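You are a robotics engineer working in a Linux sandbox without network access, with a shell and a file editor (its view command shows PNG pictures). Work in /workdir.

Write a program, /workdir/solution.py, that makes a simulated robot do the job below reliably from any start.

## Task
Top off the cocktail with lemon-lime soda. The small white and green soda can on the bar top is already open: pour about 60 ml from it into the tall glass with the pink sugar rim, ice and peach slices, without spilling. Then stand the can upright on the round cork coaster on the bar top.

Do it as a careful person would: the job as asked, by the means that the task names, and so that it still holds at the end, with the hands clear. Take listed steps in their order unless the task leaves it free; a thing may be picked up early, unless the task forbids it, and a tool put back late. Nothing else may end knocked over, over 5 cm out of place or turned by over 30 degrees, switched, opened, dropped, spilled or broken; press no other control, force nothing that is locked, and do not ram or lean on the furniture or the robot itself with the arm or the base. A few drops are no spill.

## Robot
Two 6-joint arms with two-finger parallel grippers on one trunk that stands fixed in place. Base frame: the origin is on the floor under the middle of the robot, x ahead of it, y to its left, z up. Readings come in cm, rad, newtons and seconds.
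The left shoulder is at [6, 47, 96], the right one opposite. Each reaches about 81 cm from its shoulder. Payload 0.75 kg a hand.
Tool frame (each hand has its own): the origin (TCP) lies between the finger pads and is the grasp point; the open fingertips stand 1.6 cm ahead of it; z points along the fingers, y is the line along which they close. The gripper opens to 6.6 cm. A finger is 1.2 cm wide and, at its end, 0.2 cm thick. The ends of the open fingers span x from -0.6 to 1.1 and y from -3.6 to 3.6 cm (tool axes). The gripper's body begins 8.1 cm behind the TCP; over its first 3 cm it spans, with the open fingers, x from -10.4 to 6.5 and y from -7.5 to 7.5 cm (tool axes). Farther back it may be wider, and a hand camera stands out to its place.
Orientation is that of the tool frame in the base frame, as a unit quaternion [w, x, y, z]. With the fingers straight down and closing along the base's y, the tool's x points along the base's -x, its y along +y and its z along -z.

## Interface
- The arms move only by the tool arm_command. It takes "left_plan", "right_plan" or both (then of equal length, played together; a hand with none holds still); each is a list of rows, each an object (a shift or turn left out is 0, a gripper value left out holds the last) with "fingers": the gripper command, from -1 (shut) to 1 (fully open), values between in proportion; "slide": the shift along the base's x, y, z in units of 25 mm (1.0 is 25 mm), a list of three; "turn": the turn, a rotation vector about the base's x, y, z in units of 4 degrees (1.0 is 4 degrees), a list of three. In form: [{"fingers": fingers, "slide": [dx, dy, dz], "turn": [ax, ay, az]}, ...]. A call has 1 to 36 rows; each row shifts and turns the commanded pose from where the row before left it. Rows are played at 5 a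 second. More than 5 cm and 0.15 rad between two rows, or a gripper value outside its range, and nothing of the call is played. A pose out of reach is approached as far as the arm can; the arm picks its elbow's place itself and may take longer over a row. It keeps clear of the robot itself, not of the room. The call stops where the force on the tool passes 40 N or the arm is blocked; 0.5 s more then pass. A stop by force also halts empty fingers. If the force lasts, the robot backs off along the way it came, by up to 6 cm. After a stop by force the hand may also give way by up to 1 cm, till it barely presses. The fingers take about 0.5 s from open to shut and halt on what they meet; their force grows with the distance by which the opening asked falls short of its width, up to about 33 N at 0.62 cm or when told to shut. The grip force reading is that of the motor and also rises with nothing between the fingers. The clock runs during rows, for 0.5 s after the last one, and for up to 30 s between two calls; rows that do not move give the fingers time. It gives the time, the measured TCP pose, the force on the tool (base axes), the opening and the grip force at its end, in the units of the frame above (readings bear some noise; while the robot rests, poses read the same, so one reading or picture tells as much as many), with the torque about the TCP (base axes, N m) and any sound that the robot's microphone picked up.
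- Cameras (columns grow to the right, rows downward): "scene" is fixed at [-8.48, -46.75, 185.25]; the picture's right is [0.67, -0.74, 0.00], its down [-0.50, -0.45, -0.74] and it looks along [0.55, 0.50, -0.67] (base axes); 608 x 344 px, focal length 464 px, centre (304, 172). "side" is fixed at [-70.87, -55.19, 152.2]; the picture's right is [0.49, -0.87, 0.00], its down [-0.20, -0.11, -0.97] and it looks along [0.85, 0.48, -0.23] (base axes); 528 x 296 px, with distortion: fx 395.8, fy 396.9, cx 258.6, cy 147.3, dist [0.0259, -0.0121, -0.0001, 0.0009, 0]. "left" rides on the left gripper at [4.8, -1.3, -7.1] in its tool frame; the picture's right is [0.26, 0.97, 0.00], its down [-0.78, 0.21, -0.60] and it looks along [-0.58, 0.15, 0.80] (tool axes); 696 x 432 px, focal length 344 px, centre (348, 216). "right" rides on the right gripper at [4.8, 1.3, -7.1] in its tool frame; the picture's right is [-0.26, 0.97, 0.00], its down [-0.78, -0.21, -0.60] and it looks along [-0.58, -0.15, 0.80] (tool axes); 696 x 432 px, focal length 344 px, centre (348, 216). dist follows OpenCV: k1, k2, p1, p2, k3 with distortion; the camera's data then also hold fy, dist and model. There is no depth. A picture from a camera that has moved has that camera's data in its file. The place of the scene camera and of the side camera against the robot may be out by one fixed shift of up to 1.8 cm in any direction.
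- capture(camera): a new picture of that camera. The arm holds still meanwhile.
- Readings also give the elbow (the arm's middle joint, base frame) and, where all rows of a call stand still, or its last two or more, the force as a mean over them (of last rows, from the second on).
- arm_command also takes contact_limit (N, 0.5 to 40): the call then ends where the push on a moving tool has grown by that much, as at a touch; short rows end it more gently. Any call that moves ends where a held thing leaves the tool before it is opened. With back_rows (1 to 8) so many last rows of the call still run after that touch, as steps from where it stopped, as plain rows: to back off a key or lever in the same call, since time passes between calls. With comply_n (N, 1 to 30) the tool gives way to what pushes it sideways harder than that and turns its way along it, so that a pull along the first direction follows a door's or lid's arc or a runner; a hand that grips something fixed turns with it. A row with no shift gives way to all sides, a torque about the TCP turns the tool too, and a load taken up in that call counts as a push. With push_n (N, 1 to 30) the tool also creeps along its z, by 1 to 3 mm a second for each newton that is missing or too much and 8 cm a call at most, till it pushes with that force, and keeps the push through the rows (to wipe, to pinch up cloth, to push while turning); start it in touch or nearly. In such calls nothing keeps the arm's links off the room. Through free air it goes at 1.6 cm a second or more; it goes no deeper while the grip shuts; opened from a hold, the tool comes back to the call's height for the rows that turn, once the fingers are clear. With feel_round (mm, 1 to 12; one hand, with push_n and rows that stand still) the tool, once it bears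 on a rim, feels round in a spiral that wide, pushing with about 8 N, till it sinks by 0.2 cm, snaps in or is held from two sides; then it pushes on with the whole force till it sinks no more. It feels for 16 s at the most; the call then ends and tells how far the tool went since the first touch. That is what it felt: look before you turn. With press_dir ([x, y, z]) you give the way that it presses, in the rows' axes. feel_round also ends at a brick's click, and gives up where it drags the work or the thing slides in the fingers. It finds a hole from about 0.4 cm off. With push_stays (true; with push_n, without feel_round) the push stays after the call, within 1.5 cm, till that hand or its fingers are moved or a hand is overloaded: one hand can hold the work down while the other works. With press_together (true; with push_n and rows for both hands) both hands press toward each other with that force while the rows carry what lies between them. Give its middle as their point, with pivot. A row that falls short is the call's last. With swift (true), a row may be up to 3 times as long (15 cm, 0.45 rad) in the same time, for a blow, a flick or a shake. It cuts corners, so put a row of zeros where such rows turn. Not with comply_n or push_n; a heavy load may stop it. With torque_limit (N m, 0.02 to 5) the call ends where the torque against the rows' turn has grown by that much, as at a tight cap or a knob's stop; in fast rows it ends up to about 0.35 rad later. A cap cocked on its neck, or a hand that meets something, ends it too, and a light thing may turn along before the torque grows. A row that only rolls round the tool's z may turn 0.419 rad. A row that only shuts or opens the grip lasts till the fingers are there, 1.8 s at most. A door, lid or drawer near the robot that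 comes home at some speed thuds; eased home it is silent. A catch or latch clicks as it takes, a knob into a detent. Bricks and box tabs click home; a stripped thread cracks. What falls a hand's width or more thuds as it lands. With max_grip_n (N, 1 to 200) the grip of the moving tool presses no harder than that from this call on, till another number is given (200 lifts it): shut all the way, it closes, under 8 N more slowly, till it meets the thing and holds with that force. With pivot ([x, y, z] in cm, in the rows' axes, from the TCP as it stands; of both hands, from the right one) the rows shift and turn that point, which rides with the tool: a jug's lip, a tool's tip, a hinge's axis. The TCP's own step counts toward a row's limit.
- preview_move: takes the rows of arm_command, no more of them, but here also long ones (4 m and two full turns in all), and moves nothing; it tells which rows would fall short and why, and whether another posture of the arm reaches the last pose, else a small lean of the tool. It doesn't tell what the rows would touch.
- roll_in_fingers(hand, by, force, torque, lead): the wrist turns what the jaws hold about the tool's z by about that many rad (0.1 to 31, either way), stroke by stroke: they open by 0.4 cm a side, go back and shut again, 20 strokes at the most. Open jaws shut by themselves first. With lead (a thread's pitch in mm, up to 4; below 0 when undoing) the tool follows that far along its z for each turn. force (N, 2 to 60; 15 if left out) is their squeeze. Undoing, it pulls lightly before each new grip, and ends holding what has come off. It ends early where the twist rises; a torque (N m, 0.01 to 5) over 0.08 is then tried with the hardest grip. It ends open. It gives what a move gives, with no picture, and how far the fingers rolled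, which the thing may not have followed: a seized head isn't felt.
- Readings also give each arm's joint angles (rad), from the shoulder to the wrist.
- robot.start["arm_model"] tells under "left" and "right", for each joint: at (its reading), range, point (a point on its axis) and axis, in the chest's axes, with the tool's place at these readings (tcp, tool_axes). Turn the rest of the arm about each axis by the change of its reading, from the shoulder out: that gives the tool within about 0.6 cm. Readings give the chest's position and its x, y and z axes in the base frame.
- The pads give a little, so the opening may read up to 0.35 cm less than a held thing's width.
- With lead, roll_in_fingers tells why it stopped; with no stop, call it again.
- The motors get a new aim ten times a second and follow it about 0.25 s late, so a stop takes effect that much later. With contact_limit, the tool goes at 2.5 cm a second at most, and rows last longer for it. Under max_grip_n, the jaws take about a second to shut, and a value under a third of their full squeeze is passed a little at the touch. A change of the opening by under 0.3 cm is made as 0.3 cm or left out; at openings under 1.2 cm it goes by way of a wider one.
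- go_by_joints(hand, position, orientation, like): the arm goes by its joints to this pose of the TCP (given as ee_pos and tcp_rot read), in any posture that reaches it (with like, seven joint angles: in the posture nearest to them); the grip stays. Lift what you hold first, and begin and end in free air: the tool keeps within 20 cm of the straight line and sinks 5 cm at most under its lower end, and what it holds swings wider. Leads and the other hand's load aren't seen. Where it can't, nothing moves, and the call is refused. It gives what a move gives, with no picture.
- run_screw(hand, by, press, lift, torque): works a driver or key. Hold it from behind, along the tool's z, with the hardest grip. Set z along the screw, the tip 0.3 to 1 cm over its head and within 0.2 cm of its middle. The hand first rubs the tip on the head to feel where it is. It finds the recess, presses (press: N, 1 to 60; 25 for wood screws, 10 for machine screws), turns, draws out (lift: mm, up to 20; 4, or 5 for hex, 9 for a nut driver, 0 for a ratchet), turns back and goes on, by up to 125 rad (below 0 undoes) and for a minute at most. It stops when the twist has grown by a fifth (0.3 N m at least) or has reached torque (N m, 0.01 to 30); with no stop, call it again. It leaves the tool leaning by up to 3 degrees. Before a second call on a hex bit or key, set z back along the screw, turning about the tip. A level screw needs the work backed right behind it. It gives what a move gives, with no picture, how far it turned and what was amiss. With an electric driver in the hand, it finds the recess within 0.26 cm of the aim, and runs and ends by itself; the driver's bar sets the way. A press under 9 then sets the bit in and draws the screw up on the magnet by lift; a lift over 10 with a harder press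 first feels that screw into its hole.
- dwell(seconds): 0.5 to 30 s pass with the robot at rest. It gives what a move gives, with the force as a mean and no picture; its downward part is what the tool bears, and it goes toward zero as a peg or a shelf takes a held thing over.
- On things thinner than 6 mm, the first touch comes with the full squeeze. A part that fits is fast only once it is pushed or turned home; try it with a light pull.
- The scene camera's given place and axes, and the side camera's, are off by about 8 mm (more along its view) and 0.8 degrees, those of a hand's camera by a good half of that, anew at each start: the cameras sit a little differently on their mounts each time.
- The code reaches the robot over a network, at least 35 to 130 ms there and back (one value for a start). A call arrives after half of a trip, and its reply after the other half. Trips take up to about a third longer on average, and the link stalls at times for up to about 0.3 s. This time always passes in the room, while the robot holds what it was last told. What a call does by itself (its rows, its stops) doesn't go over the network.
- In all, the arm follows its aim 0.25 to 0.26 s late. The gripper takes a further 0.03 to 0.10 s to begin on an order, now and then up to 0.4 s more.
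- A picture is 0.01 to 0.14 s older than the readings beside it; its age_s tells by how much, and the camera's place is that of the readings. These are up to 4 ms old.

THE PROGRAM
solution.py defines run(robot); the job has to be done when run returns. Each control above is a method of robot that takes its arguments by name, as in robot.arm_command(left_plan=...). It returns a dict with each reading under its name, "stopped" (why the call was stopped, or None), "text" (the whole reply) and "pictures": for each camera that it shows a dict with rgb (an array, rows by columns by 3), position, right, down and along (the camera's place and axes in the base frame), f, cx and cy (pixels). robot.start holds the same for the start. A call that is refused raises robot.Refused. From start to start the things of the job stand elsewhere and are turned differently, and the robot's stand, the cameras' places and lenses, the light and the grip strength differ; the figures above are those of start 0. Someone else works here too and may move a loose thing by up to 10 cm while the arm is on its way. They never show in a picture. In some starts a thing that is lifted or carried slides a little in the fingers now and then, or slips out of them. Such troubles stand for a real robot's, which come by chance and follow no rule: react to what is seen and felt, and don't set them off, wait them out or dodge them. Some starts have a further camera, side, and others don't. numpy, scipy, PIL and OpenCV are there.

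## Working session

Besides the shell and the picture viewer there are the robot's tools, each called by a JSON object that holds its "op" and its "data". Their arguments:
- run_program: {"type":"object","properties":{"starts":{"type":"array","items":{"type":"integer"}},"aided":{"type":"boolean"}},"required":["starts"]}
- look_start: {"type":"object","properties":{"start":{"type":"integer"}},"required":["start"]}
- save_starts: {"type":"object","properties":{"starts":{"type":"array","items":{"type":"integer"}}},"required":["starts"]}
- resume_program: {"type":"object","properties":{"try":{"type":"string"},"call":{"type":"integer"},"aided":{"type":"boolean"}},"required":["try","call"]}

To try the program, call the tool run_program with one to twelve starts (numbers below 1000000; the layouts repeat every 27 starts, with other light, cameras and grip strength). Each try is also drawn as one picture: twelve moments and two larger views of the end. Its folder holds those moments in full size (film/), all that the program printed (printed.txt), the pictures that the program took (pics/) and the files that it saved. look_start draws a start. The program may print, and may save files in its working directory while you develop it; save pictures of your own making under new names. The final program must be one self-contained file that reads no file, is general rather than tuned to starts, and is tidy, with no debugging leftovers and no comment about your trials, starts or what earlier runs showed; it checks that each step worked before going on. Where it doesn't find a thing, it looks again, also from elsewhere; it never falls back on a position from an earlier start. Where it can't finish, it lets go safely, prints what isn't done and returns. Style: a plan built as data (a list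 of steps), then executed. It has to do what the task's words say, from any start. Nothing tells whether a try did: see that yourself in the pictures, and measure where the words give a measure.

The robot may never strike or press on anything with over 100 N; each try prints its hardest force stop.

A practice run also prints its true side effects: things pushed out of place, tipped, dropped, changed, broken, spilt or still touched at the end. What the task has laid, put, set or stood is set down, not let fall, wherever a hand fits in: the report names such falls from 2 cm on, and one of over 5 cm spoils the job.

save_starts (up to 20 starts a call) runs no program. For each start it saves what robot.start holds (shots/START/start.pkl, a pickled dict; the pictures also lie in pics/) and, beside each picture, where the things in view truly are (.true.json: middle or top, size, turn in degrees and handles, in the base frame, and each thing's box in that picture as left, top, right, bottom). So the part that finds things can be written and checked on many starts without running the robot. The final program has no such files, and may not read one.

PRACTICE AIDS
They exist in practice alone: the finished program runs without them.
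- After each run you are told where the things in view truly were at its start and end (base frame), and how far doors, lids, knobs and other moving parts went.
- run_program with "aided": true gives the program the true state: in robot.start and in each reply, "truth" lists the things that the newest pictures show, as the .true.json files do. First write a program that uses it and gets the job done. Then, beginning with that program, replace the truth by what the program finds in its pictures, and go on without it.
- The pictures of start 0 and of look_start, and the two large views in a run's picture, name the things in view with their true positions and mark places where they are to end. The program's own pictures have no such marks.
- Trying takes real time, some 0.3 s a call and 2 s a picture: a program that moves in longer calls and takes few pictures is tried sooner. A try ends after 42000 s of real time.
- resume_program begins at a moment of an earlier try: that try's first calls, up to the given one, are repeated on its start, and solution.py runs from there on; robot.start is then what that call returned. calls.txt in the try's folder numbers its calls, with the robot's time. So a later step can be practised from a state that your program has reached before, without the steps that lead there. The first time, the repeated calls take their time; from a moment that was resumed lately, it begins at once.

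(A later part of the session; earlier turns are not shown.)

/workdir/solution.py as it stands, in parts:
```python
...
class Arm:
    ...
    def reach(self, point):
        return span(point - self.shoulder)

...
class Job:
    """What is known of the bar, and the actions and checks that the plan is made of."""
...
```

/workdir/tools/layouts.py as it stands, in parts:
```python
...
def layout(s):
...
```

```bash
cd /workdir && cat src/d_job.py
```

```text
# ---------------------------------------------------------------- the job

AMOUNT = 60.0
RIM = 22.6                              # height of the glass
LIP = np.array([2.5, 0.0, 9.9])         # where the soda leaves the can, in the can's frame
GRIP_HEIGHT = 5.3
POUR_PITCH, TURN_PITCH = 30.0, 48.0     # dip of the fingers in a grasp to pour, and to turn the can
MOUTH_ASIDE = 84.0                      # turn from the fingers' heading to the mouth, for pouring
LAST_TILT = 88.0
FLOW = 4.5                              # ml that the can gives for one more degree, at the most
FOUND = {"can": 0.66, "glass": 0.72, "coaster": 0.5}   # least score of a true find

# The drink's level in the glass, between the ice, and the soda added at that level.
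LEVELS, VOLUMES = np.array([(5.7, 0), (8.7, 22), (10.2, 40), (11.5, 57), (13.0, 82), (18.0, 190)]).T

# The lip's way over the glass: tilt of the can, distance before the middle, height over the rim.
POUR_WAY = np.array([(0, 11.0, 6.0), (14, 7.0, 6.5), (25, 3.2, 7.0), (32, 2.4, 6.9), (40, 2.4, 6.2),
                     (50, 2.4, 5.4), (60, 2.4, 4.8), (75, 2.2, 4.4), (90, 2.0, 4.2)])

# A viewpoint: turn from the arm's own direction, distance, and dip of the line of sight.
BAR_VIEWS = [(0, 44, 35), (0, 38, 42), (0, 32, 52), (0, 52, 30), (0, 60, 26)]
LID_VIEWS = [(0, 24, 48), (25, 26, 45), (-20, 26, 45), (0, 27, 42), (0, 31, 36), (0, 36, 32)]
COASTER_VIEWS = [(0, 29, 32), (0, 34, 30), (20, 32, 32), (-20, 32, 32), (0, 40, 28), (0, 46, 26)]


class Job:
    """What is known of the bar, and the actions and checks that the plan is made of."""

    def __init__(self, robot):
        self.robot = robot
        self.hand, self.eye = Arm(robot, "right"), Arm(robot, "left")
        self.places = {}      # foot of each thing, as the scene camera maps it
        self.can = None       # pose of the standing can as the pouring hand sees it, x to its mouth
        self.towards = None   # heading of the pour
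        self.tilt = 0.0       # of the can over the glass
        self.poured = 0.0
        self.placed = False   # the can was seen to stand on the coaster

    # ---- checks

    def missing(self):
        return [solid for solid in (GLASS, CAN, COASTER) if solid.name not in self.places]

    def holds(self):
        return self.hand.held is not None

    def topped_off(self):
        return self.poured >= AMOUNT - 5.0

    def hands_clear(self):
        return not self.holds() and all(gap(arm.pose, arm.home)[0] < 5.0 for arm in (self.hand, self.eye))

    # ---- getting about

    def where(self, solid, arm):
        return self.places[solid.name] + arm.offset

    def obstacles(self, arm, can=True):
        other = self.eye if arm is self.hand else self.hand
        balls = [other.balls(other.q)]
        if "glass" in self.places:
            balls.append(ball_row(*self.where(GLASS, arm) + np.outer((2.0, 21.0), UP), 4.2))
        if can and "can" in self.places and not self.holds():
            balls.append(ball_row(*self.where(CAN, arm) + np.outer((2.5, 7.5), UP), 3.4))
        return np.vstack(balls)

    def travel(self, arm, goal):
        if max(gap(arm.aim, goal)) > 0.1:
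            path = arm.route(goal, self.obstacles(arm))
            if path is None:
                raise Failed("the %s arm has no clear way" % arm.name)
            arm.follow(path)

    def face(self, arm, target, viewpoints, angle):
        """Go to the first clear viewpoint; the target then lies angle degrees off the fingers' line."""
        for turn, distance, dip in viewpoints:
            pose = hand_pose(target, arm.radial(target) - arm.inward * turn, dip + angle)
            pose = pose.shifted(-pose.R @ (LENS + distance * pitched(-angle) @ UP))
            path = arm.reach(pose.p) > 18.0 and arm.route(pose, self.obstacles(arm))
            if path and arm.clearance(arm.chain.trace(path, arm.q)[-1:], self.obstacles(arm)) > 6.0:
                arm.follow(path)
                arm.settle(1.0, 2)
                return
        raise Failed("the %s arm has no clear viewpoint" % arm.name)

    def clear_hands(self):
        for arm in (self.eye, self.hand):
            self.travel(arm, arm.home)

    # ---- looking

    def view(self, arm):
        picture = self.robot.capture(camera=arm.name)["pictures"][arm.name]
        return View(picture, arm.pose.R @ arm.mount)

    def seek(self, view, solid, offset, depth, sway):
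        """A thing's pose near its mapped place, or anywhere if it has none; None if it does not show."""
        place = self.places.get(solid.name)
        middle, spread = (WORK_MIDDLE, WORK_SPREAD) if place is None else (place, (14.0, 14.0))
        pose, score = view.find(solid, upright(middle + offset), (*spread, depth), sway)
        return pose if score > FOUND[solid.name] + 0.1 * (sway > 0) else None

    def note(self, solid, foot):
        self.places[solid.name] = np.r_[foot[:2], BAR]

    def survey(self, solids):
        """Map what the scene camera shows of the solids; returns those."""
        view, shown = View(self.robot.capture(camera="scene")["pictures"]["scene"]), []
        for solid in solids:
            pose = self.seek(view, solid, 0.0, 0.0, 0.0)
            if pose is not None:
                self.note(solid, pose.p)
                shown.append(solid)
        return shown

    def look_over(self, arm, target):
        """Map what a hand's camera shows of the bar; a thing mapped before gives the arm's offset."""
        self.face(arm, target + 7.0 * UP, BAR_VIEWS, 30)
        view, anchors = self.view(arm), self.survey([GLASS, CAN, COASTER])
        seen = [(solid, self.seek(view, solid, arm.offset, 3.0, 3.0)) for solid in (GLASS, COASTER, CAN)]
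        seen = [(solid, pose) for solid, pose in seen if pose is not None and not (solid is CAN and self.holds())]
        arm.offset = next((pose.p - self.places[solid.name] for solid, pose in seen if solid in anchors), arm.offset)
        for solid, pose in seen:
            self.note(solid, pose.p - arm.offset)

    def find_things(self):
        """Map the things with the scene camera and from each free hand, and choose the hand to pour."""
        self.survey(self.missing())
        for arm in (self.eye, self.hand):
            if arm.held is None:
                self.look_over(arm, np.mean(list(self.places.values()) or [WORK_MIDDLE], axis=0))
                for aside in (-22.0, 22.0):
                    if self.missing():
                        self.look_over(arm, WORK_MIDDLE + (-8.0, arm.inward * aside, 0.0))
                self.travel(arm, arm.home)
        if self.missing():
            raise Failed("the %s is not in sight" % self.missing()[0].name)
        if not self.holds():
            self.hand, self.eye = sorted((self.hand, self.eye),
                                         key=lambda arm: max(map(arm.reach, self.places.values())))

    def sight(self, arm, solid, height, viewpoints, angle):
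        """Find a thing from close by, following it if it was moved; returns the view and its pose."""
        for first in (0, 0, 1, 2):
            expected = self.where(solid, arm)
            self.face(arm, expected + height * UP, viewpoints[first:], angle)
            view, anchors = self.view(arm), self.survey([GLASS] if solid is GLASS else [GLASS, solid])
            pose = self.seek(view, solid, arm.offset, 4.0, 4.0)
            if pose is not None:
                if solid in anchors or span(pose.p - expected) < 4.0:
                    arm.offset = pose.p - self.places[solid.name]
                self.note(solid, pose.p - arm.offset)
                if span(pose.p - expected) < 4.0:
                    return view, pose
        del self.places[solid.name]
        raise Failed("the %s is not where it was" % solid.name)

    def watch(self, solid, standing, point, spread, gain):
        """Look at the held can beside a standing thing, and correct the hand by what a point of the
        can is out. Returns the view and the size of that error, which is endless if the can is hidden."""
        view, arm = self.view(self.eye), self.hand
        seen, score = view.find(solid, standing, (3.0, 3.0, 1.0), 1.0)
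        if score < FOUND[solid.name] or span(seen.p - standing.p) > 1.5:
            raise Failed("the %s is not where it was" % solid.name)
        frame, felt = standing @ upright(-self.where(solid, arm)), arm.pose @ arm.held
        can, score = view.find(CAN, frame @ felt, (spread,) * 3, 4.0)
        if score < FOUND["can"]:
            return view, np.inf
        error = (frame.inverse() @ can).carry(point) - felt.carry(point)
        arm.offset = arm.offset - gain * error
        return view, np.linalg.norm(error)

    # ---- taking the can

    def read_lid(self):
        """Find the can and its mouth, from more sides as long as the lid is in doubt."""
        scores = np.zeros(len(YAWS))
        for first in range(4):
            view, pose = self.sight(self.hand, CAN, 7.0, LID_VIEWS[first:], 28)
            scores += view.mouth(pose)
            yaw = YAWS[scores.argmax()]
            self.can = pose @ upright(np.zeros(3), yaw)
            if scores.max() - scores[np.abs(wrap(YAWS - yaw)) > 25].max() > 0.1:
                return

    def grasp_pose(self, azimuth, pitch, back):
        """Tool pose for a grasp of the standing can, back cm before it."""
        level = self.can @ upright(np.zeros(3), -bearing(self.can.R[:, 0]))
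        return level @ hand_pose(GRIP_HEIGHT * UP + (0.5 - back) * heading(azimuth), azimuth, pitch)

    def free_azimuths(self, pitch):
        """Headings from which the can may be grasped with room to spare, and the easiest of them."""
        arm, free = self.hand, []
        for turn in range(-20 if pitch > POUR_PITCH else 20, 71, 5):
            azimuth = arm.radial(self.can.p) - arm.inward * turn
            before, grasp = (self.grasp_pose(azimuth, pitch, back) for back in (9.5, 0.0))
            seed = arm.chain.trace(arm.arc(arm.aim, before.shifted(10 * UP), 6, 15), arm.q)
            track = seed and arm.chain.trace([before.shifted(5 * UP), before, grasp, grasp.shifted(7 * UP)], seed[-1])
            if track and arm.clearance(track, self.obstacles(arm, can=False)) > 3.0:
                free.append(azimuth)
        if not free:
            raise Failed("there is no room for the hand beside the can's place")
        return np.array(free), min(free, key=lambda azimuth: abs(azimuth - arm.radial(self.can.p) + arm.inward * 30))

    def grasp(self, azimuth, pitch):
        """Close in on the can, looking at every stop, and shut the fingers on it."""
        arm = self.hand
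        self.travel(arm, self.grasp_pose(azimuth, max(pitch, 40), 9.5).shifted(8 * UP))
        for back, raised, allowed in ((9.5, 2.0, 4.5), (5.5, 0.0, 2.5), (4.0, 0.0, 1.0)):
            arm.move(self.grasp_pose(azimuth, max(pitch, 20 * raised), back).shifted(raised * UP))
            arm.settle(0.3 + 0.2 * raised)
            view = self.view(arm)
            if raised:
                error, score = view.mount_error(arm.pose)
                if score > 0.55:
                    arm.mount = arm.mount - error
                    view.camera = view.camera.shifted(-arm.pose.R @ error)
            seen, score = view.find(CAN, self.can, (5, 5, 3) if raised else (3, 3, 1.5), 4 if raised else 2)
            if score < 0.85 or span(seen.p - self.can.p) > allowed:
                self.back_off(9.5 - back)
                raise Failed("the can is not where it was")
            arm.offset = arm.offset + seen.p - self.can.p
            self.can = seen
        arm.move(self.grasp_pose(azimuth, pitch, 0.0), 0.7)
        arm.settle()
        arm.grip(-1)
        if arm.opening < LEAST_GRIP:
            raise Failed("the fingers missed the can")
        held = arm.pose.inverse() @ self.can
        arm.held = held.shifted([0.0, -held.carry(GRIP_HEIGHT * UP)[1], 0.0])

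    def turn_can(self, angle):
        """Turn the can where it stands, by as much of the angle as one grasp allows."""
        arm, (free, easiest) = self.hand, self.free_azimuths(TURN_PITCH)
        angle = np.clip(angle, -np.ptp(free), np.ptp(free))
        middle = np.clip(easiest, free.min() + abs(angle) / 2, free.max() - abs(angle) / 2)
        self.grasp(middle - angle / 2, TURN_PITCH)
        arm.move(arm.aim.shifted(2.5 * UP), 0.7)
        lifted = arm.aim @ arm.held
        arm.follow([lifted @ upright(np.zeros(3), turn) @ arm.held.inverse()
                    for turn in np.linspace(0.0, angle, int(abs(angle) / 3) + 2)[1:]])
        self.set_down(2.5)

    def take_can(self):
        """Lift the can; before the pour, with its mouth beside the finger that will lie below."""
        arm = self.hand
        for _ in range(5):
            self.read_lid()
            free, easiest = self.free_azimuths(POUR_PITCH)
            wanted = easiest if self.topped_off() else bearing(self.can.R[:, 0]) - arm.inward * MOUTH_ASIDE
            nearest = free[np.abs(wrap(free - wanted)).argmin()]
            if abs(wrap(nearest - wanted)) <= 10:
                self.can = self.can @ upright(np.zeros(3), nearest - wanted)
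                self.grasp(nearest, POUR_PITCH)
                arm.move(arm.aim.shifted(6 * UP), 0.8)
                return
            self.turn_can(wrap(easiest - wanted))
        raise Failed("the can's mouth cannot be turned the right way")

    # ---- pouring

    def pouring_pose(self, tilt):
        """Tool pose that puts the can's lip on its way over the glass."""
        before, height = (np.interp(tilt, POUR_WAY[:, 0], POUR_WAY[:, k]) for k in (1, 2))
        lip = self.where(GLASS, self.hand) + (RIM + height) * UP - before * heading(self.towards)
        axes = yawed(self.towards) @ pitched(tilt)
        return Pose(lip - axes @ LIP, axes) @ self.hand.held.inverse()

    def approach_glass(self, raised):
        """Pick a heading in which the arm can go through the whole tilt, and wait short of the glass."""
        arm = self.hand
        for turn in (35, 28, 21, 14, 7, 0, -10, -20):
            self.towards = arm.radial(self.where(GLASS, arm)) + arm.inward * (MOUTH_ASIDE - turn)
            waiting = self.pouring_pose(0).shifted(raised * UP - 3.0 * heading(self.towards))
            outward = 2.0 * heading(arm.radial(waiting.p)) + UP
            way = [self.pouring_pose(tilt).shifted(outward) for tilt in np.linspace(0, LAST_TILT, 18)]
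            path = arm.route(waiting, self.obstacles(arm))
            if path and arm.chain.trace(path + way, arm.q):
                arm.follow(path)
                return
        raise Failed("the arm cannot tilt the can over the glass")

    def tilt_to(self, tilt, step=1.5):
        way = [self.pouring_pose(angle) for angle in np.linspace(self.tilt, tilt, int(abs(tilt - self.tilt) / step) + 2)]
        self.tilt = max(self.tilt, tilt)
        self.hand.follow(self.hand.line(self.hand.aim, way[0], 0.7)[:-1] + way[1:])
        self.tilt = tilt

    def line_up(self):
        """Bring the can's lip to the glass under the other hand's camera; returns that view and the glass in it."""
        eye = self.eye
        self.survey([GLASS])
        self.approach_glass(7.0)
        turn = np.clip(abs(wrap(self.towards - eye.radial(self.where(GLASS, eye)))) - 124.0, 0.0, 35.0)
        viewpoints = [(share * turn, distance, 3) for share in (1.0, 0.6, 0.0) for distance in (33, 37, 42, 48)]
        self.sight(eye, GLASS, 15.5, viewpoints, 36)
        self.approach_glass(1.0)
        glass = self.sight(eye, GLASS, 15.5, viewpoints, 36)[1]
        glass = self.view(eye).find(GLASS, glass, (1.0, 1.0, 1.0), 2.0)[0]
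        if self.watch(GLASS, glass, LIP, 6.0, 1.0)[1] == np.inf:
            raise Failed("the can does not show beside the glass")
        for tilt in (0, 14, 22):
            for _ in range(4):
                self.tilt_to(tilt, 2.5)
                self.hand.settle()
                view, error = self.watch(GLASS, glass, LIP, 2.5, 0.7)
                if error < 1.0:
                    break
            else:
                raise Failed("the can cannot be lined up with the glass")
        return view, glass

    def pour(self):
        """Tilt step by step, ever more finely, until the level shows the amount."""
        view, glass = self.line_up()
        gauge, first = Gauge(view, glass), np.interp(self.poured, VOLUMES, LEVELS)
        level = first
        while self.poured < AMOUNT - 2.0 and self.tilt < LAST_TILT:
            step = np.clip(0.9 * (AMOUNT - self.poured) / FLOW, 0.7, 3.5)
            self.tilt_to(min(self.tilt + step, LAST_TILT))
            self.robot.dwell(seconds=1.0)
            seen = gauge.level(self.watch(GLASS, glass, LIP, 1.5, 0.4)[0], level - 0.3)
            if seen is not None:
                level, self.poured = seen, np.interp(seen, LEVELS, VOLUMES)
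            elif level > first + 0.5:
                self.poured += 0.8 * FLOW * step
        self.tilt_to(0.0, 2.5)
        seen = gauge.level(self.view(self.eye), level - 0.3)
        if seen is not None:
            self.poured = np.interp(seen, LEVELS, VOLUMES)

    # ---- leaving the can

    def back_off(self, distance):
        arm = self.hand
        arm.move(arm.aim.shifted(-distance * heading(bearing(arm.aim.R[:, 2])) + UP), 1.0)
        arm.move(arm.aim.shifted(8 * UP))

    def let_go(self):
        arm = self.hand
        if self.holds():
            self.note(CAN, (arm.pose @ arm.held).p - arm.offset)
        arm.held = None
        arm.grip(1)
        self.back_off(8.0)

    def set_down(self, height):
        """Lower the can from about this height until it stands, and let go."""
        self.hand.move(self.hand.aim.shifted((1.3 - height) * UP), 0.5)
        self.hand.touch_down(6.0)
        self.let_go()

    def hover(self, solid, height, azimuth=None):
        """Hold the can upright over a thing's place; returns the heading of the fingers."""
        arm, foot = self.hand, self.where(solid, self.hand)
        grip = upright(np.zeros(3), -bearing(arm.held.R[2])) @ arm.held.inverse()
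        if azimuth is None:
            self.can = upright(foot)
            azimuth = self.free_azimuths(POUR_PITCH)[1]
            self.travel(arm, upright(foot + height * UP, azimuth) @ grip)
        else:
            arm.move(upright(foot + height * UP, azimuth) @ grip)
        arm.settle()
        return azimuth

    def stand_on_coaster(self):
        coaster, azimuth = self.sight(self.eye, COASTER, 4.0, COASTER_VIEWS, 34)[1], None
        for height, spread in ((8.0, 6.0), (4.0, 2.5), (3.0, 1.5)):
            azimuth = self.hover(COASTER, height, azimuth)
            if self.watch(COASTER, coaster, np.zeros(3), spread, 1.0)[1] == np.inf:
                raise Failed("the can does not show over the coaster")
        self.hover(COASTER, 3.0, azimuth)
        self.set_down(2.4)
        view = self.view(self.eye)
        coaster, cork = view.find(COASTER, coaster, (3.0, 3.0, 0.3), 1.0)
        can, score = view.find(CAN, coaster.shifted(0.6 * UP), (5.0, 5.0, 0.5), 2.0)
        self.placed = cork > 0.35 and score > FOUND["can"] and span(can.p - coaster.p) < 2.2
        if not self.placed:
            raise Failed("the can does not stand well on the coaster")

    # ---- setbacks

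    def recover(self):
        """Get the can upright and the hand free of the bar, and the other hand out of its way."""
        arm = self.hand
        if self.holds() and self.tilt > 0.0:
            arm.offset = arm.offset + UP
            self.tilt_to(0.0, 2.5)
        self.tilt = 0.0
        low = arm.aim.p[2] < BAR + arm.offset[2] + 10.0
        if self.holds() and low:
            arm.move(arm.aim.shifted(5 * UP), 0.8)
        elif not self.holds() and (low or arm.opening < 6.2):
            self.let_go()
        self.travel(self.eye, self.eye.home)

    def put_back(self):
        """Stand the can where it was taken from."""
        if self.holds():
            self.hover(CAN, 4.0)
            self.set_down(3.0)


# ---------------------------------------------------------------- the plan

Step = namedtuple("Step", "task action done")
PLAN = [
    Step("find the glass, the can and the coaster", Job.find_things, lambda job: not job.missing()),
    Step("take the can", Job.take_can, lambda job: job.holds() or job.placed),
    Step("pour 60 ml into the glass", Job.pour, Job.topped_off),
    Step("stand the can on the coaster", Job.stand_on_coaster, lambda job: job.placed),
    Step("clear the hands", Job.clear_hands, lambda job: job.placed and job.hands_clear()),
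]
ATTEMPTS = 6


def attempt(job, action):
    """Do an action; returns whether it went through."""
    try:
        action(job)
        return True
    except (Failed, job.robot.Refused) as trouble:
        print("Setback: %s." % trouble)
        return False


def run(robot):
    """Always work on the first step whose check fails, so that what is undone is done again."""
    job, attempts = Job(robot), Counter()
    while True:
        left = [step for step in PLAN if not step.done(job)]
        if not left or attempts[left[0]] == ATTEMPTS:
            break
        attempts[left[0]] += 1
        if not attempt(job, left[0].action):
            attempt(job, Job.recover)
    print("About %.0f ml of soda are in the glass." % job.poured)
    if left:
        attempt(job, Job.put_back)
        attempt(job, Job.clear_hands)
        print("Not done: %s." % "; ".join(step.task for step in left))
```

```bash
cd /workdir && cat tools/fake.py && cat src/dev_log.py && cat exp/dump.py && cat tools/layouts.py && ls runs
```

```text
"""Offline kinematic check with stubbed vision."""
import sys,types,time; sys.path.insert(0,'/workdir'); sys.path.insert(0,'/workdir/tools')
import solution as S
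from solution import *
from layouts import layout
np.set_printoptions(precision=1,suppress=True,linewidth=200)
class Fake:
    class Refused(Exception): pass
    def __init__(s,L,events=()):
        s.L=L; s.start=L['start']; s.arms={n:Arm(s,n) for n in('left','right')}; s.tag=''; s.calls=0; s.t=0
        s.things={'glass':upright(L['glass']),'coaster':upright(L['coaster']),'can':upright(L['can'],L['mouth'])}; s.worst={}; s.maxtilt=0; s.events=list(events); s.notes=[]
        s.other=np.vstack([ball_row(p+2*UP,p+(h-r/2)*UP,r) if r<8 else np.vstack([np.r_[p+7*heading(a)+9*UP,3.5] for a in range(0,360,30)]) for p,r,h in L['other'].values()])
    def reply(s,stopped=None):
        o={'stopped':stopped,'clock':s.t}
        for n,a in s.arms.items():
            x,y,z,w=Rotation.from_matrix(a.pose.R).as_quat(); o.update({n+'_ee_pos':a.pose.p,n+'_tcp_rot':[w,x,y,z],n+'_joint angles':a.q,n+'_grip_width':a.opening})
        return o
    def rec(s,k,v):
        if v<s.worst.get(k,(99,))[0]: s.worst[k]=(v,s.tag)
    def arm_command(s,**k):
        (n,rows),=k.items(); n=n[:-5]; a=s.arms[n]; b=s.arms['left' if n=='right' else 'right']; s.calls+=1
        for e in list(s.events):
            if e(s,a)==True:
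                s.events.remove(e)
                if a.held is None and a.opening<6: a.commanded=a.pose; return s.reply('the held thing left the tool')
        for r in rows:
            s.t+=.2
            if 'fingers' in r:
                if r['fingers']>0:
                    a.opening=6.59
                    if a.held is not None: c=s.things['can']; s.things['can']=upright(c.p,bearing(c.R[:,0]))
                    a.held=None
                elif np.linalg.norm(s.things['can'].carry(5.3*UP)-a.pose.p)<2: a.opening=5.4; a.held=a.pose.inverse()@s.things['can']
                else: a.opening=0
                continue
            a.commanded=Pose(a.commanded.p+2.5*np.array(r['slide']),spin(np.radians(4)*np.array(r['turn']))@a.commanded.R); a.pose=a.commanded
            if a.held is not None:
                c=a.pose@a.held; floor=BAR+0.6*(span(c.p-s.things['coaster'].p)<5); a.pose=a.pose.shifted(max(0,floor-c.p[2])*UP); s.things['can']=c=a.pose@a.held; s.maxtilt=max(s.maxtilt,lean(c.R[:,2]))
            q=a.chain.inverse(a.pose,a.q); assert q is not None,'unreachable'; s.rec('jump',-np.abs(q-a.q).max()); a.q=q
            s.rec('arm',a.clearance([q],b.balls(b.q))); s.rec('things',a.clearance([q],s.other)); B=a.balls(q)[:len(HAND_BALLS)+5]; s.rec('bar',(B[:,2]-B[:,3]).min()-BAR)
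            g=s.things['glass'].p
            if lean(s.things['can'].R[:,2])<4 or a.held is None: s.rec('glass',a.clearance([q],ball_row(g+2*UP,g+21*UP,4.2)))
            if a.held is None and s.tag not in('grasp','let_go','recover') and b.held is None: c=s.things['can'].p; s.rec('can',a.clearance([q],ball_row(c+2.5*UP,c+7.5*UP,3.4)))
        return s.reply()
    def dwell(s,seconds): s.t+=seconds
    def capture(s,camera):
        p=dict(s.start['pictures'][camera],robot=s,cam=camera)
        if camera!='scene':
            a=s.arms[camera]; h=Arm(s,camera).pose; c=a.pose@h.inverse()@Pose(np.array(p['position']),np.array([p['right'],p['down'],p['along']]).T); p.update(position=c.p,right=c.R[:,0],down=c.R[:,1],along=c.R[:,2])
        return {'pictures':{camera:p}}
def init(v,p,shift=0.):
    v.camera=Pose(np.array(p['position'])+shift,np.array([p['right'],p['down'],p['along']]).T); v.focal,v.centre=p['f'],np.array([p['cx'],p['cy']]); v.r=p['robot']; v.cam=p['cam']; v.size=p['rgb'].shape[1::-1]
def find(v,solid,guess,spread,sway=0.):
    t=v.r.things[solid.name]; px=v.pixels(t.carry([UP*.5,UP*(solid.profile[-1][1]-.5)]))
    ok=(px>0).all() and (px<v.size).all() and (np.abs(t.p-guess.p)<=np.array(spread)+.7).all() and not(v.cam=='scene' and solid.name in v.r.hidden)
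    if v.r.tag=='look_over' and v.cam!='scene': v.r.notes.append(v.cam[0]+solid.name[:2]+'-+'[int(ok)])
    if not ok: return guess,0.2
    ax=np.cross(guess.R[:,2],t.R[:,2]); return Pose(t.p,spin(ax)@guess.R),1.1
View.__init__=init; View.find=find; View.mount_error=lambda v,t:(np.zeros(3),.8)
View.mouth=lambda v,c:np.exp(-(wrap(YAWS-bearing(v.r.things['can'].R[:,0]))/10)**2)
Gauge.__init__=lambda g,v,G:None
Gauge.level=lambda g,v,low:np.interp(max(0,v.r.maxtilt-v.r.onset)*3.7,VOLUMES,LEVELS)
S.SHOULDER_LAG=S.LOAD_SAG=0
for n in('look_over','read_lid','grasp','turn_can','let_go','take_can','approach_glass','line_up','pour','stand_on_coaster','clear_hands','recover','find_things','put_back'):
    def wrapit(f,n):
        def g(j,*a,**k):
            old=j.robot.tag; j.robot.tag=n; j.robot.job=j
            if n=='turn_can': j.robot.notes.append('T')
            try:
                r=f(j,*a,**k)
                if n=='line_up': j.robot.notes.append('rel%.0f d%.0f'%(abs(wrap(j.towards-bearing(r[1].p-r[0].camera.p))),span(r[1].p-r[0].camera.p)))
                return r
            finally: j.robot.tag=old
        return g
    setattr(Job,n,wrapit(getattr(Job,n),n))
S.PLAN[:]=[s._replace(action=getattr(Job,s.action.__name__)) for s in S.PLAN]
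def go(s,events=(),hidden=(),onset=62,L=None):
    r=Fake(L or layout(s),events); r.hidden=hidden; r.onset=onset; out=[]; S.print=lambda *a:out.append(a[0])
    S.run(r); off=span(r.things['can'].p-r.things['coaster'].p)
    print(s,r.job.hand.name[0],'%.0fs'%r.t,'off %.1f'%off,' '.join(r.notes),'|',' '.join('%s %.1f(%s)'%(k,v,t[:6]) for k,(v,t) in r.worst.items() if v<{'arm':8,'things':5,'bar':2.5,'glass':3.5,'can':3,'jump':-.25}[k]),[o for o in out if not o.startswith(('About 5','About 6'))] or '',flush=True)
if __name__=='__main__':
    for s in range(int(sys.argv[1]),27,2): go(s)


# ---- development only
import pickle as _pk, traceback as _tb
np.set_printoptions(precision=2, suppress=True, linewidth=160)
_N={'can':'lemon-lime soda can','glass':'sugar-rimmed glass','coaster':'coaster'}
class Spy:
    def __init__(s, robot):
        s._r = robot; s.start = robot.start; s.Refused = robot.Refused; s.log = []; s.tag = ''; s.last = robot.start; s.n = 0; s.notes = {}
        s.truth = {t['name']: t for t in robot.start.get('truth', [])}; s.now={}; s.out=open('dev.txt','w')
    def say(s,*a): print(s.n,*a,file=s.out,flush=True)
    def __getattr__(s, name):
        f = getattr(s._r, name)
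        def call(**k):
            o = f(**k); s.n += 1
            if name == 'capture':
                s.now = {t['name']: t for t in o.get('truth', []) if t['name'] in _N.values()}
                s.truth.update(s.now)
                s.log.append(dict(tag=s.tag, n=s.n, cam=k['camera'], pic=o['pictures'][k['camera']], truth=s.now, notes=dict(s.notes), fits=[],
                                  read={a: b for a, b in s.last.items() if a not in ('pictures', 'text', 'truth', 'arm_model')}))
            elif 'clock' in o:
                s.last = o
                odd = [l for l in o['text'].split('\n') if not l.startswith(('left', 'right', 'chest', 'clock'))]
                if odd or o['stopped']: s.say('  CALL', o['stopped'], odd)
            return o
        return call
    def save(s): _pk.dump(s.log, open('log.pkl', 'wb'))
    def true(s,n):
        t=s.now.get(_N[n]); return None if t is None else np.array(t['centre'])
def instrument(spy):
    def tagged(cls,name):
        f=getattr(cls,name)
        def g(self,*a,**k):
            old=spy.tag; spy.tag=name; spy.say('>',name,*[round(float(x),1) for x in a if isinstance(x,(int,float))])
            try: return f(self,*a,**k)
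            except Failed as e: spy.say('  FAILED',name,e); raise
            finally: spy.tag=old
        setattr(cls,name,g)
    for n in ('find_things','search','read_lid','grasp','turn_can','let_go','line_up','pour','stand_on_coaster','clear_hands','can_on_coaster','set_down_anywhere'):
        if hasattr(Job,n): tagged(Job,n)
    init=View.__init__
    def i(self,*a):
        init(self,*a); self.entry=spy.log[-1]
    View.__init__=i
    find=View.find
    def f(self,solid,guess,spread,sway=0.):
        p,sc=find(self,solid,guess,spread,sway); T=self.entry['truth'].get(_N[solid.name]); t=T and np.array(T['centre']); mid=p.carry(UP*solid.profile[-1][1]/2)
        self.entry['fits'].append((solid.name,tuple(p),sc,tuple(guess),spread,sway,tuple(self.camera)))
        spy.say('  ',self.entry['cam'],solid.name,'%.2f'%sc,'moved',p.p-guess.p,'lean %.0f'%lean(p.R[:,2]),*([] if t is None else ['err',mid-t,'tilt',T['tilt']])); return p,sc
    View.find=f
    mouth=View.mouth
    def m(self,can):
        p,lead=mouth(self,can); spy.say('   mouth %.0f lead %.2f'%(bearing(p.R[:,0]),lead),self.entry['truth'].get(_N['can'],{}).get('yaw')); return p,lead
    View.mouth=m
    me=View.mount_error
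    def e(self,tool):
        r=me(self,tool); spy.say('   mount',r[0],'%.2f'%r[1]); return r
    View.mount_error=e
    td=Arm.touch_down
    def t(self,deepest):
        z=self.aim.p[2]; l=self.pose.p[2]-z
        try: td(self,deepest)
        finally: spy.say('   touch sank %.1f lag %.2f -> %.2f'%(z-self.aim.p[2],l,self.pose.p[2]-self.aim.p[2]),spy.last[self.name+'_contact_force'])
    Arm.touch_down=t
    gr=Arm.grip
    def g(self,x):
        gr(self,x); spy.say('   grip',x,self.opening,self.pose.p-self.aim.p)
    Arm.grip=g
def checkpoint(j,name,**more):
    r=j.robot; j.robot=j.hand.robot=j.eye.robot=None
    def plain(x):
        if isinstance(x,Pose): return ('POSE',x.p,x.R)
        if isinstance(x,(Job,Arm,Chain)): return ('OBJ',type(x).__name__,{k:plain(v) for k,v in x.__dict__.items()})
        return x
    _pk.dump((plain(j),{k:plain(v) for k,v in more.items()}),open(name+'.ck','wb')); j.robot=j.hand.robot=j.eye.robot=r; print('checkpoint',name,'after call',r.n)
def restore(robot,path):
    def real(x):
        if isinstance(x,tuple) and len(x) and isinstance(x[0],str) and x[0]=='POSE': return Pose(x[1],x[2])
        if isinstance(x,tuple) and len(x) and isinstance(x[0],str) and x[0]=='OBJ':
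            o=object.__new__(globals()[x[1]]); o.__dict__.update({k:real(v) for k,v in x[2].items()}); return o
        return x
    j,more=_pk.load(open(path,'rb')); j=real(j); j.robot=j.hand.robot=j.eye.robot=robot; return j,{k:real(v) for k,v in more.items()}
_watch=Job.watch
def _w(self,solid,standing,point,spread,gain):
    A=self.hand; felt=A.pose@A.held; rel=felt.carry(4.95*UP)-self.where(solid,A); before=A.offset
    r=_watch(self,solid,standing,point,spread,gain); spy=self.robot
    t,g=spy.true('can'),spy.true(solid.name)
    if t is not None and g is not None:
        true=t-g+solid.profile[-1][1]/2*UP
        spy.say('   WATCH tilt %.0f seen %.1f true err'%(self.tilt,r[1]),true-rel,'->',true-rel+A.offset-before,'lag',A.pose.p-A.aim.p)
    return r
Job.watch=_w
def dump(j):
    A=j.hand; g=j.where(GLASS,A); spot=A.around(A.radial(g),A.reach(g)-16,116)
    az=A.radial(spot)+A.inward*60
    def pose(th):
        R=yawed(az)@pitched(th); return Pose(spot-R@LIP,R)@A.held.inverse()
    j.travel(A,pose(0).shifted(4*UP)); A.move(pose(20))
    A.follow([pose(th) for th in range(22,126,2)]); j.robot.dwell(seconds=10); j.robot.capture(camera='scene'); print('dump tilt',j.robot.truth[_N['can']]['tilt'])
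import pickle, json, glob, numpy as np
REL={'vodka':(1.6,-35.6,4.1,34),'schnapps':(6.6,-45.8,4,34.3),'bellini':(17.1,-34.3,3,23),'plain':(18.6,24.7,4,22.6),'bucket':(9.1,42.2,10,12),'straws':(5.7,62.1,5,21)}
def layout(s):
    T={}
    for f in glob.glob(f'/workdir/shots/{s}/pics/*.true.json'):
        for t in json.load(open(f))['things']: T.setdefault(t['name'],t)
    foot=lambda n: np.r_[T[n]['centre'][:2],94.5]
    g=foot('sugar-rimmed glass'); a=np.radians(T['sugar-rimmed glass']['yaw']-90); c,sn=np.cos(a),np.sin(a)
    other={k:(g+[c*x-sn*y,sn*x+c*y,0],r,h) for k,(x,y,r,h) in REL.items()}
    return dict(glass=g,can=foot('lemon-lime soda can'),mouth=T['lemon-lime soda can']['yaw'],coaster=foot('coaster'),other=other,start=pickle.load(open(f'/workdir/shots/{s}/start.pkl','rb')))
003_start1
004_start1
005_start1
006_start1
007_start1
007_start5
008_start0
008_start1
008_start3
008_start8
009_start1
009_start12
009_start17
009_start22
009_start4
009_start6
012_start1
012_start17
013_start17
013_start3
013_start4
013_start8
014_start17
015_start17
016_start17
017_start1
017_start3
017_start7
017_start8
018_start1
019_start1
020_start17
```

```bash
cd /workdir && python tools/layouts.py 2>&1 | head -40; cat tools/t_head.py tools/t_fits.py tools/lv2.py
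```

```text
import sys,types; sys.path.insert(0,'/workdir'); sys.path.insert(0,'/workdir/tools')
from solution import *
from layouts import layout
np.set_printoptions(precision=2,suppress=True,linewidth=200)
L=layout(7); j=Job(types.SimpleNamespace(start=L['start'])); A=j.hand
print(A.shoulder, 'coaster reach',A.reach(L['coaster']),j.eye.reach(L['coaster']))
for pitch in (30,24):
  for turn in (0,10,20):
    for z in (100.5,108):
        q=A.q; out=[]
        for r in np.arange(50,84,.5):
            q=A.chain.inverse(hand_pose(A.around(40,r,z),40-turn,pitch),q)
            if q is None: break
            out.append((r,q[3],q[5]))
        print(pitch,turn,z,np.array(out[-1]),np.array([o for o in out if o[1]>.3][-1]))
L=layout(8); j=Job(types.SimpleNamespace(start=L['start'])); j.hand,j.eye=j.eye,j.hand; A=j.hand
for aside in (84,92):
  A.held=hand_pose(GRIP_HEIGHT*UP+0.5*heading(0),0,30).inverse()@upright(np.zeros(3),A.inward*aside)
  for out in (0,2,4,6):
    j.places['glass']=L['glass']+out*heading(A.radial(L['glass'])); row=[]
    for turn in (21,14,7,0,-10,-20,-30):
            j.towards=A.radial(L['glass'])+A.inward*(aside-turn)
            way=[j.pouring_pose(t) for t in range(0,91,5)]; q=A.chain.trace(A.arc(A.aim,way[0]),A.q)
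            if not q: row.append('   ---    '); continue
            q=q[-1]; why='ok '; m=9
            for k,p in enumerate(way):
                q=A.chain.inverse(p,q)
                if q is None: why='lim'; break
                m=min(m,q[3])
                if q[3]<.3: why='elb'; break
                if q[5]<.15: why='wri'; break
            row.append('%s%2d %.2f'%(why,5*k,m))
    print('aside',aside,'out',out,' | '.join(row))
from vis import *
ims=[];lab=[]
for a in sys.argv[1:]:
  run,ns=a.split(':'); ns=[int(n) for n in ns.split(',')]
  for e in load(run):
    if e['n'] in ns:
        v=View(e['pic']); im=None; s=''
        for f in e['fits']:
            v.camera=Pose(*f[-1]); im=draw(v,{'can':CAN,'glass':GLASS,'coaster':COASTER}[f[0]],Pose(*f[1]),2,im); s+=' %s %.2f'%(f[0],f[2])
        c=int(np.clip(1392-2*v.pixels(Pose(*e['fits'][0][1]).carry(10*UP))[0],280,1110))
        ims.append(im[::-1,::-1][:,c-280:c+280]); lab.append('%s %d'%(run,e['n'])+s)
sheet(ims,3,'a',lab)
from lv import *
for run in sys.argv[1:]:
    S=strips(run); r=S[0][2]; row=[]
    e0=FE['rg-cur'](r,r,r); m=(H>5)&(H<6.8); row.append('L0 %.2f(%.2f)'%(H[m][e0[m].argmax()],e0[m].max()))
    for k in range(1,len(S)):
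        u=S[k][2]; E=np.mean([FE[n](u,r,r) for n in ('rg-diff','R-diff','rg-cur','R-cur')],0); E[H<5.5]=-1
        i=E.argmax(); row.append('%s/%s %.2f(%.2f %.2f)'%(S[k][0][1:],S[k][1],H[i],E[i],E[np.abs(H-H[i])>.45].max()))
    print(run,' '.join(row[:1]+row[1:][-11:]))
```

```bash
cd /workdir && cat > tools/t_lay.py <<'EOF'
import sys; sys.path.insert(0,'/workdir'); sys.path.insert(0,'/workdir/tools')
from solution import *
from layouts import layout
import types
np.set_printoptions(precision=0,suppress=True,linewidth=200)
for s in range(27):
    L=layout(s); j=Job(types.SimpleNamespace(start=L['start']))
    print(s,'glass',L['glass'][:2],'can',L['can'][:2],'%4.0f'%L['mouth'],'coaster',L['coaster'][:2],'R',np.array([j.hand.reach(L[k]) for k in('glass','can','coaster')]),'L',np.array([j.eye.reach(L[k]) for k in('glass','can','coaster')]), 'sh',j.hand.shoulder)
EOF
python tools/t_lay.py
```

```text
0 glass [ 59. -16.] can [ 46. -27.]  -78 coaster [36. -4.] R [62. 45. 52.] L [83. 84. 59.] sh [  6. -47.  96.]
1 glass [ 54. -16.] can [ 36. -16.]  162 coaster [46.  5.] R [57. 43. 65.] L [80. 70. 58.] sh [  6. -47.  96.]
2 glass [ 54. -21.] can [ 45. -34.] -164 coaster [34. -2.] R [55. 41. 53.] L [84. 90. 56.] sh [  6. -47.  96.]
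3 glass [54. 14.] can [33. -6.]  -24 coaster [42. 26.] R [78. 49. 81.] L [59. 60. 41.] sh [  6. -47.  96.]
4 glass [ 54. -26.] can [ 37. -29.]  -70 coaster [42. -5.] R [53. 36. 55.] L [88. 82. 63.] sh [  6. -47.  96.]
5 glass [ 54. -16.] can [ 34. -22.] -125 coaster [48.  1.] R [57. 38. 64.] L [80. 75. 62.] sh [  6. -47.  96.]
6 glass [ 54. -16.] can [ 42. -18.]  113 coaster [32. -8.] R [57. 46. 47.] L [80. 74. 60.] sh [  6. -47.  96.]
7 glass [ 62. -22.] can [ 43. -13.] -158 coaster [62.  1.] R [62. 50. 74.] L [89. 71. 73.] sh [  6. -47.  96.]
8 glass [64. 20.] can [54. -1.] -144 coaster [50. 16.] R [89. 67. 77.] L [64. 67. 54.] sh [  6. -47.  96.]
9 glass [ 54. -11.] can [ 42. -20.]   89 coaster [40. -6.] R [60. 45. 53.] L [76. 77. 63.] sh [  6. -47.  96.]
10 glass [ 54. -16.] can [ 31. -22.]  -96 coaster [36.  6.] R [57. 36. 61.] L [80. 73. 51.] sh [  6. -47.  96.]
11 glass [ 54. -11.] can [ 47. -24.]   57 coaster [42. 11.] R [60. 47. 68.] L [76. 81. 51.] sh [  6. -47.  96.]
12 glass [ 54. -16.] can [ 36. -17.]  173 coaster [42.  1.] R [57. 42. 60.] L [80. 70. 59.] sh [  6. -47.  96.]
13 glass [ 54. -16.] can [ 37. -33.]  -29 coaster [50. -0.] R [57. 34. 64.] L [80. 86. 64.] sh [  6. -47.  96.]
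14 glass [ 54. -11.] can [ 42. -13.]   50 coaster [30. -2.] R [60. 50. 51.] L [76. 70. 54.] sh [  6. -47.  96.]
15 glass [ 54. -16.] can [ 42. -37.]   21 coaster [41.  5.] R [57. 37. 63.] L [80. 92. 55.] sh [  6. -47.  96.]
16 glass [ 54. -11.] can [ 33. -11.]  -22 coaster [43.  1.] R [60. 45. 60.] L [76. 64. 59.] sh [  6. -47.  96.]
17 glass [ 54. -11.] can [ 46. -28.]  129 coaster [31. 11.] R [60. 44. 63.] L [76. 85. 44.] sh [  6. -47.  96.]
18 glass [ 54. -11.] can [ 43. -13.]   24 coaster [35.  7.] R [60. 50. 61.] L [76. 71. 50.] sh [  6. -47.  96.]
19 glass [ 54. -16.] can [ 34. -22.]  116 coaster [45. -0.] R [57. 38. 61.] L [80. 74. 62.] sh [  6. -47.  96.]
20 glass [ 54. -11.] can [ 33. -12.]   -5 coaster [40.  6.] R [60. 44. 63.] L [76. 65. 53.] sh [  6. -47.  96.]
21 glass [ 54. -11.] can [ 43. -30.]  -94 coaster [ 34. -13.] R [60. 41. 44.] L [76. 85. 67.] sh [  6. -47.  96.]
22 glass [ 54. -11.] can [ 36. -39.]  172 coaster [45.  2.] R [60. 31. 62.] L [76. 91. 60.] sh [  6. -47.  96.]
23 glass [ 54. -16.] can [ 40. -26.]  128 coaster [49. -0.] R [57. 40. 64.] L [80. 80. 64.] sh [  6. -47.  96.]
24 glass [ 54. -21.] can [ 38. -43.]   68 coaster [ 34. -15.] R [55. 33. 42.] L [84. 96. 68.] sh [  6. -47.  96.]
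25 glass [ 54. -21.] can [ 36. -22.]  -52 coaster [45. -8.] R [55. 39. 55.] L [84. 75. 68.] sh [  6. -47.  96.]
26 glass [ 54. -11.] can [ 48. -24.]  -18 coaster [36. -4.] R [60. 48. 53.] L [76. 83. 59.] sh [  6. -47.  96.]
```

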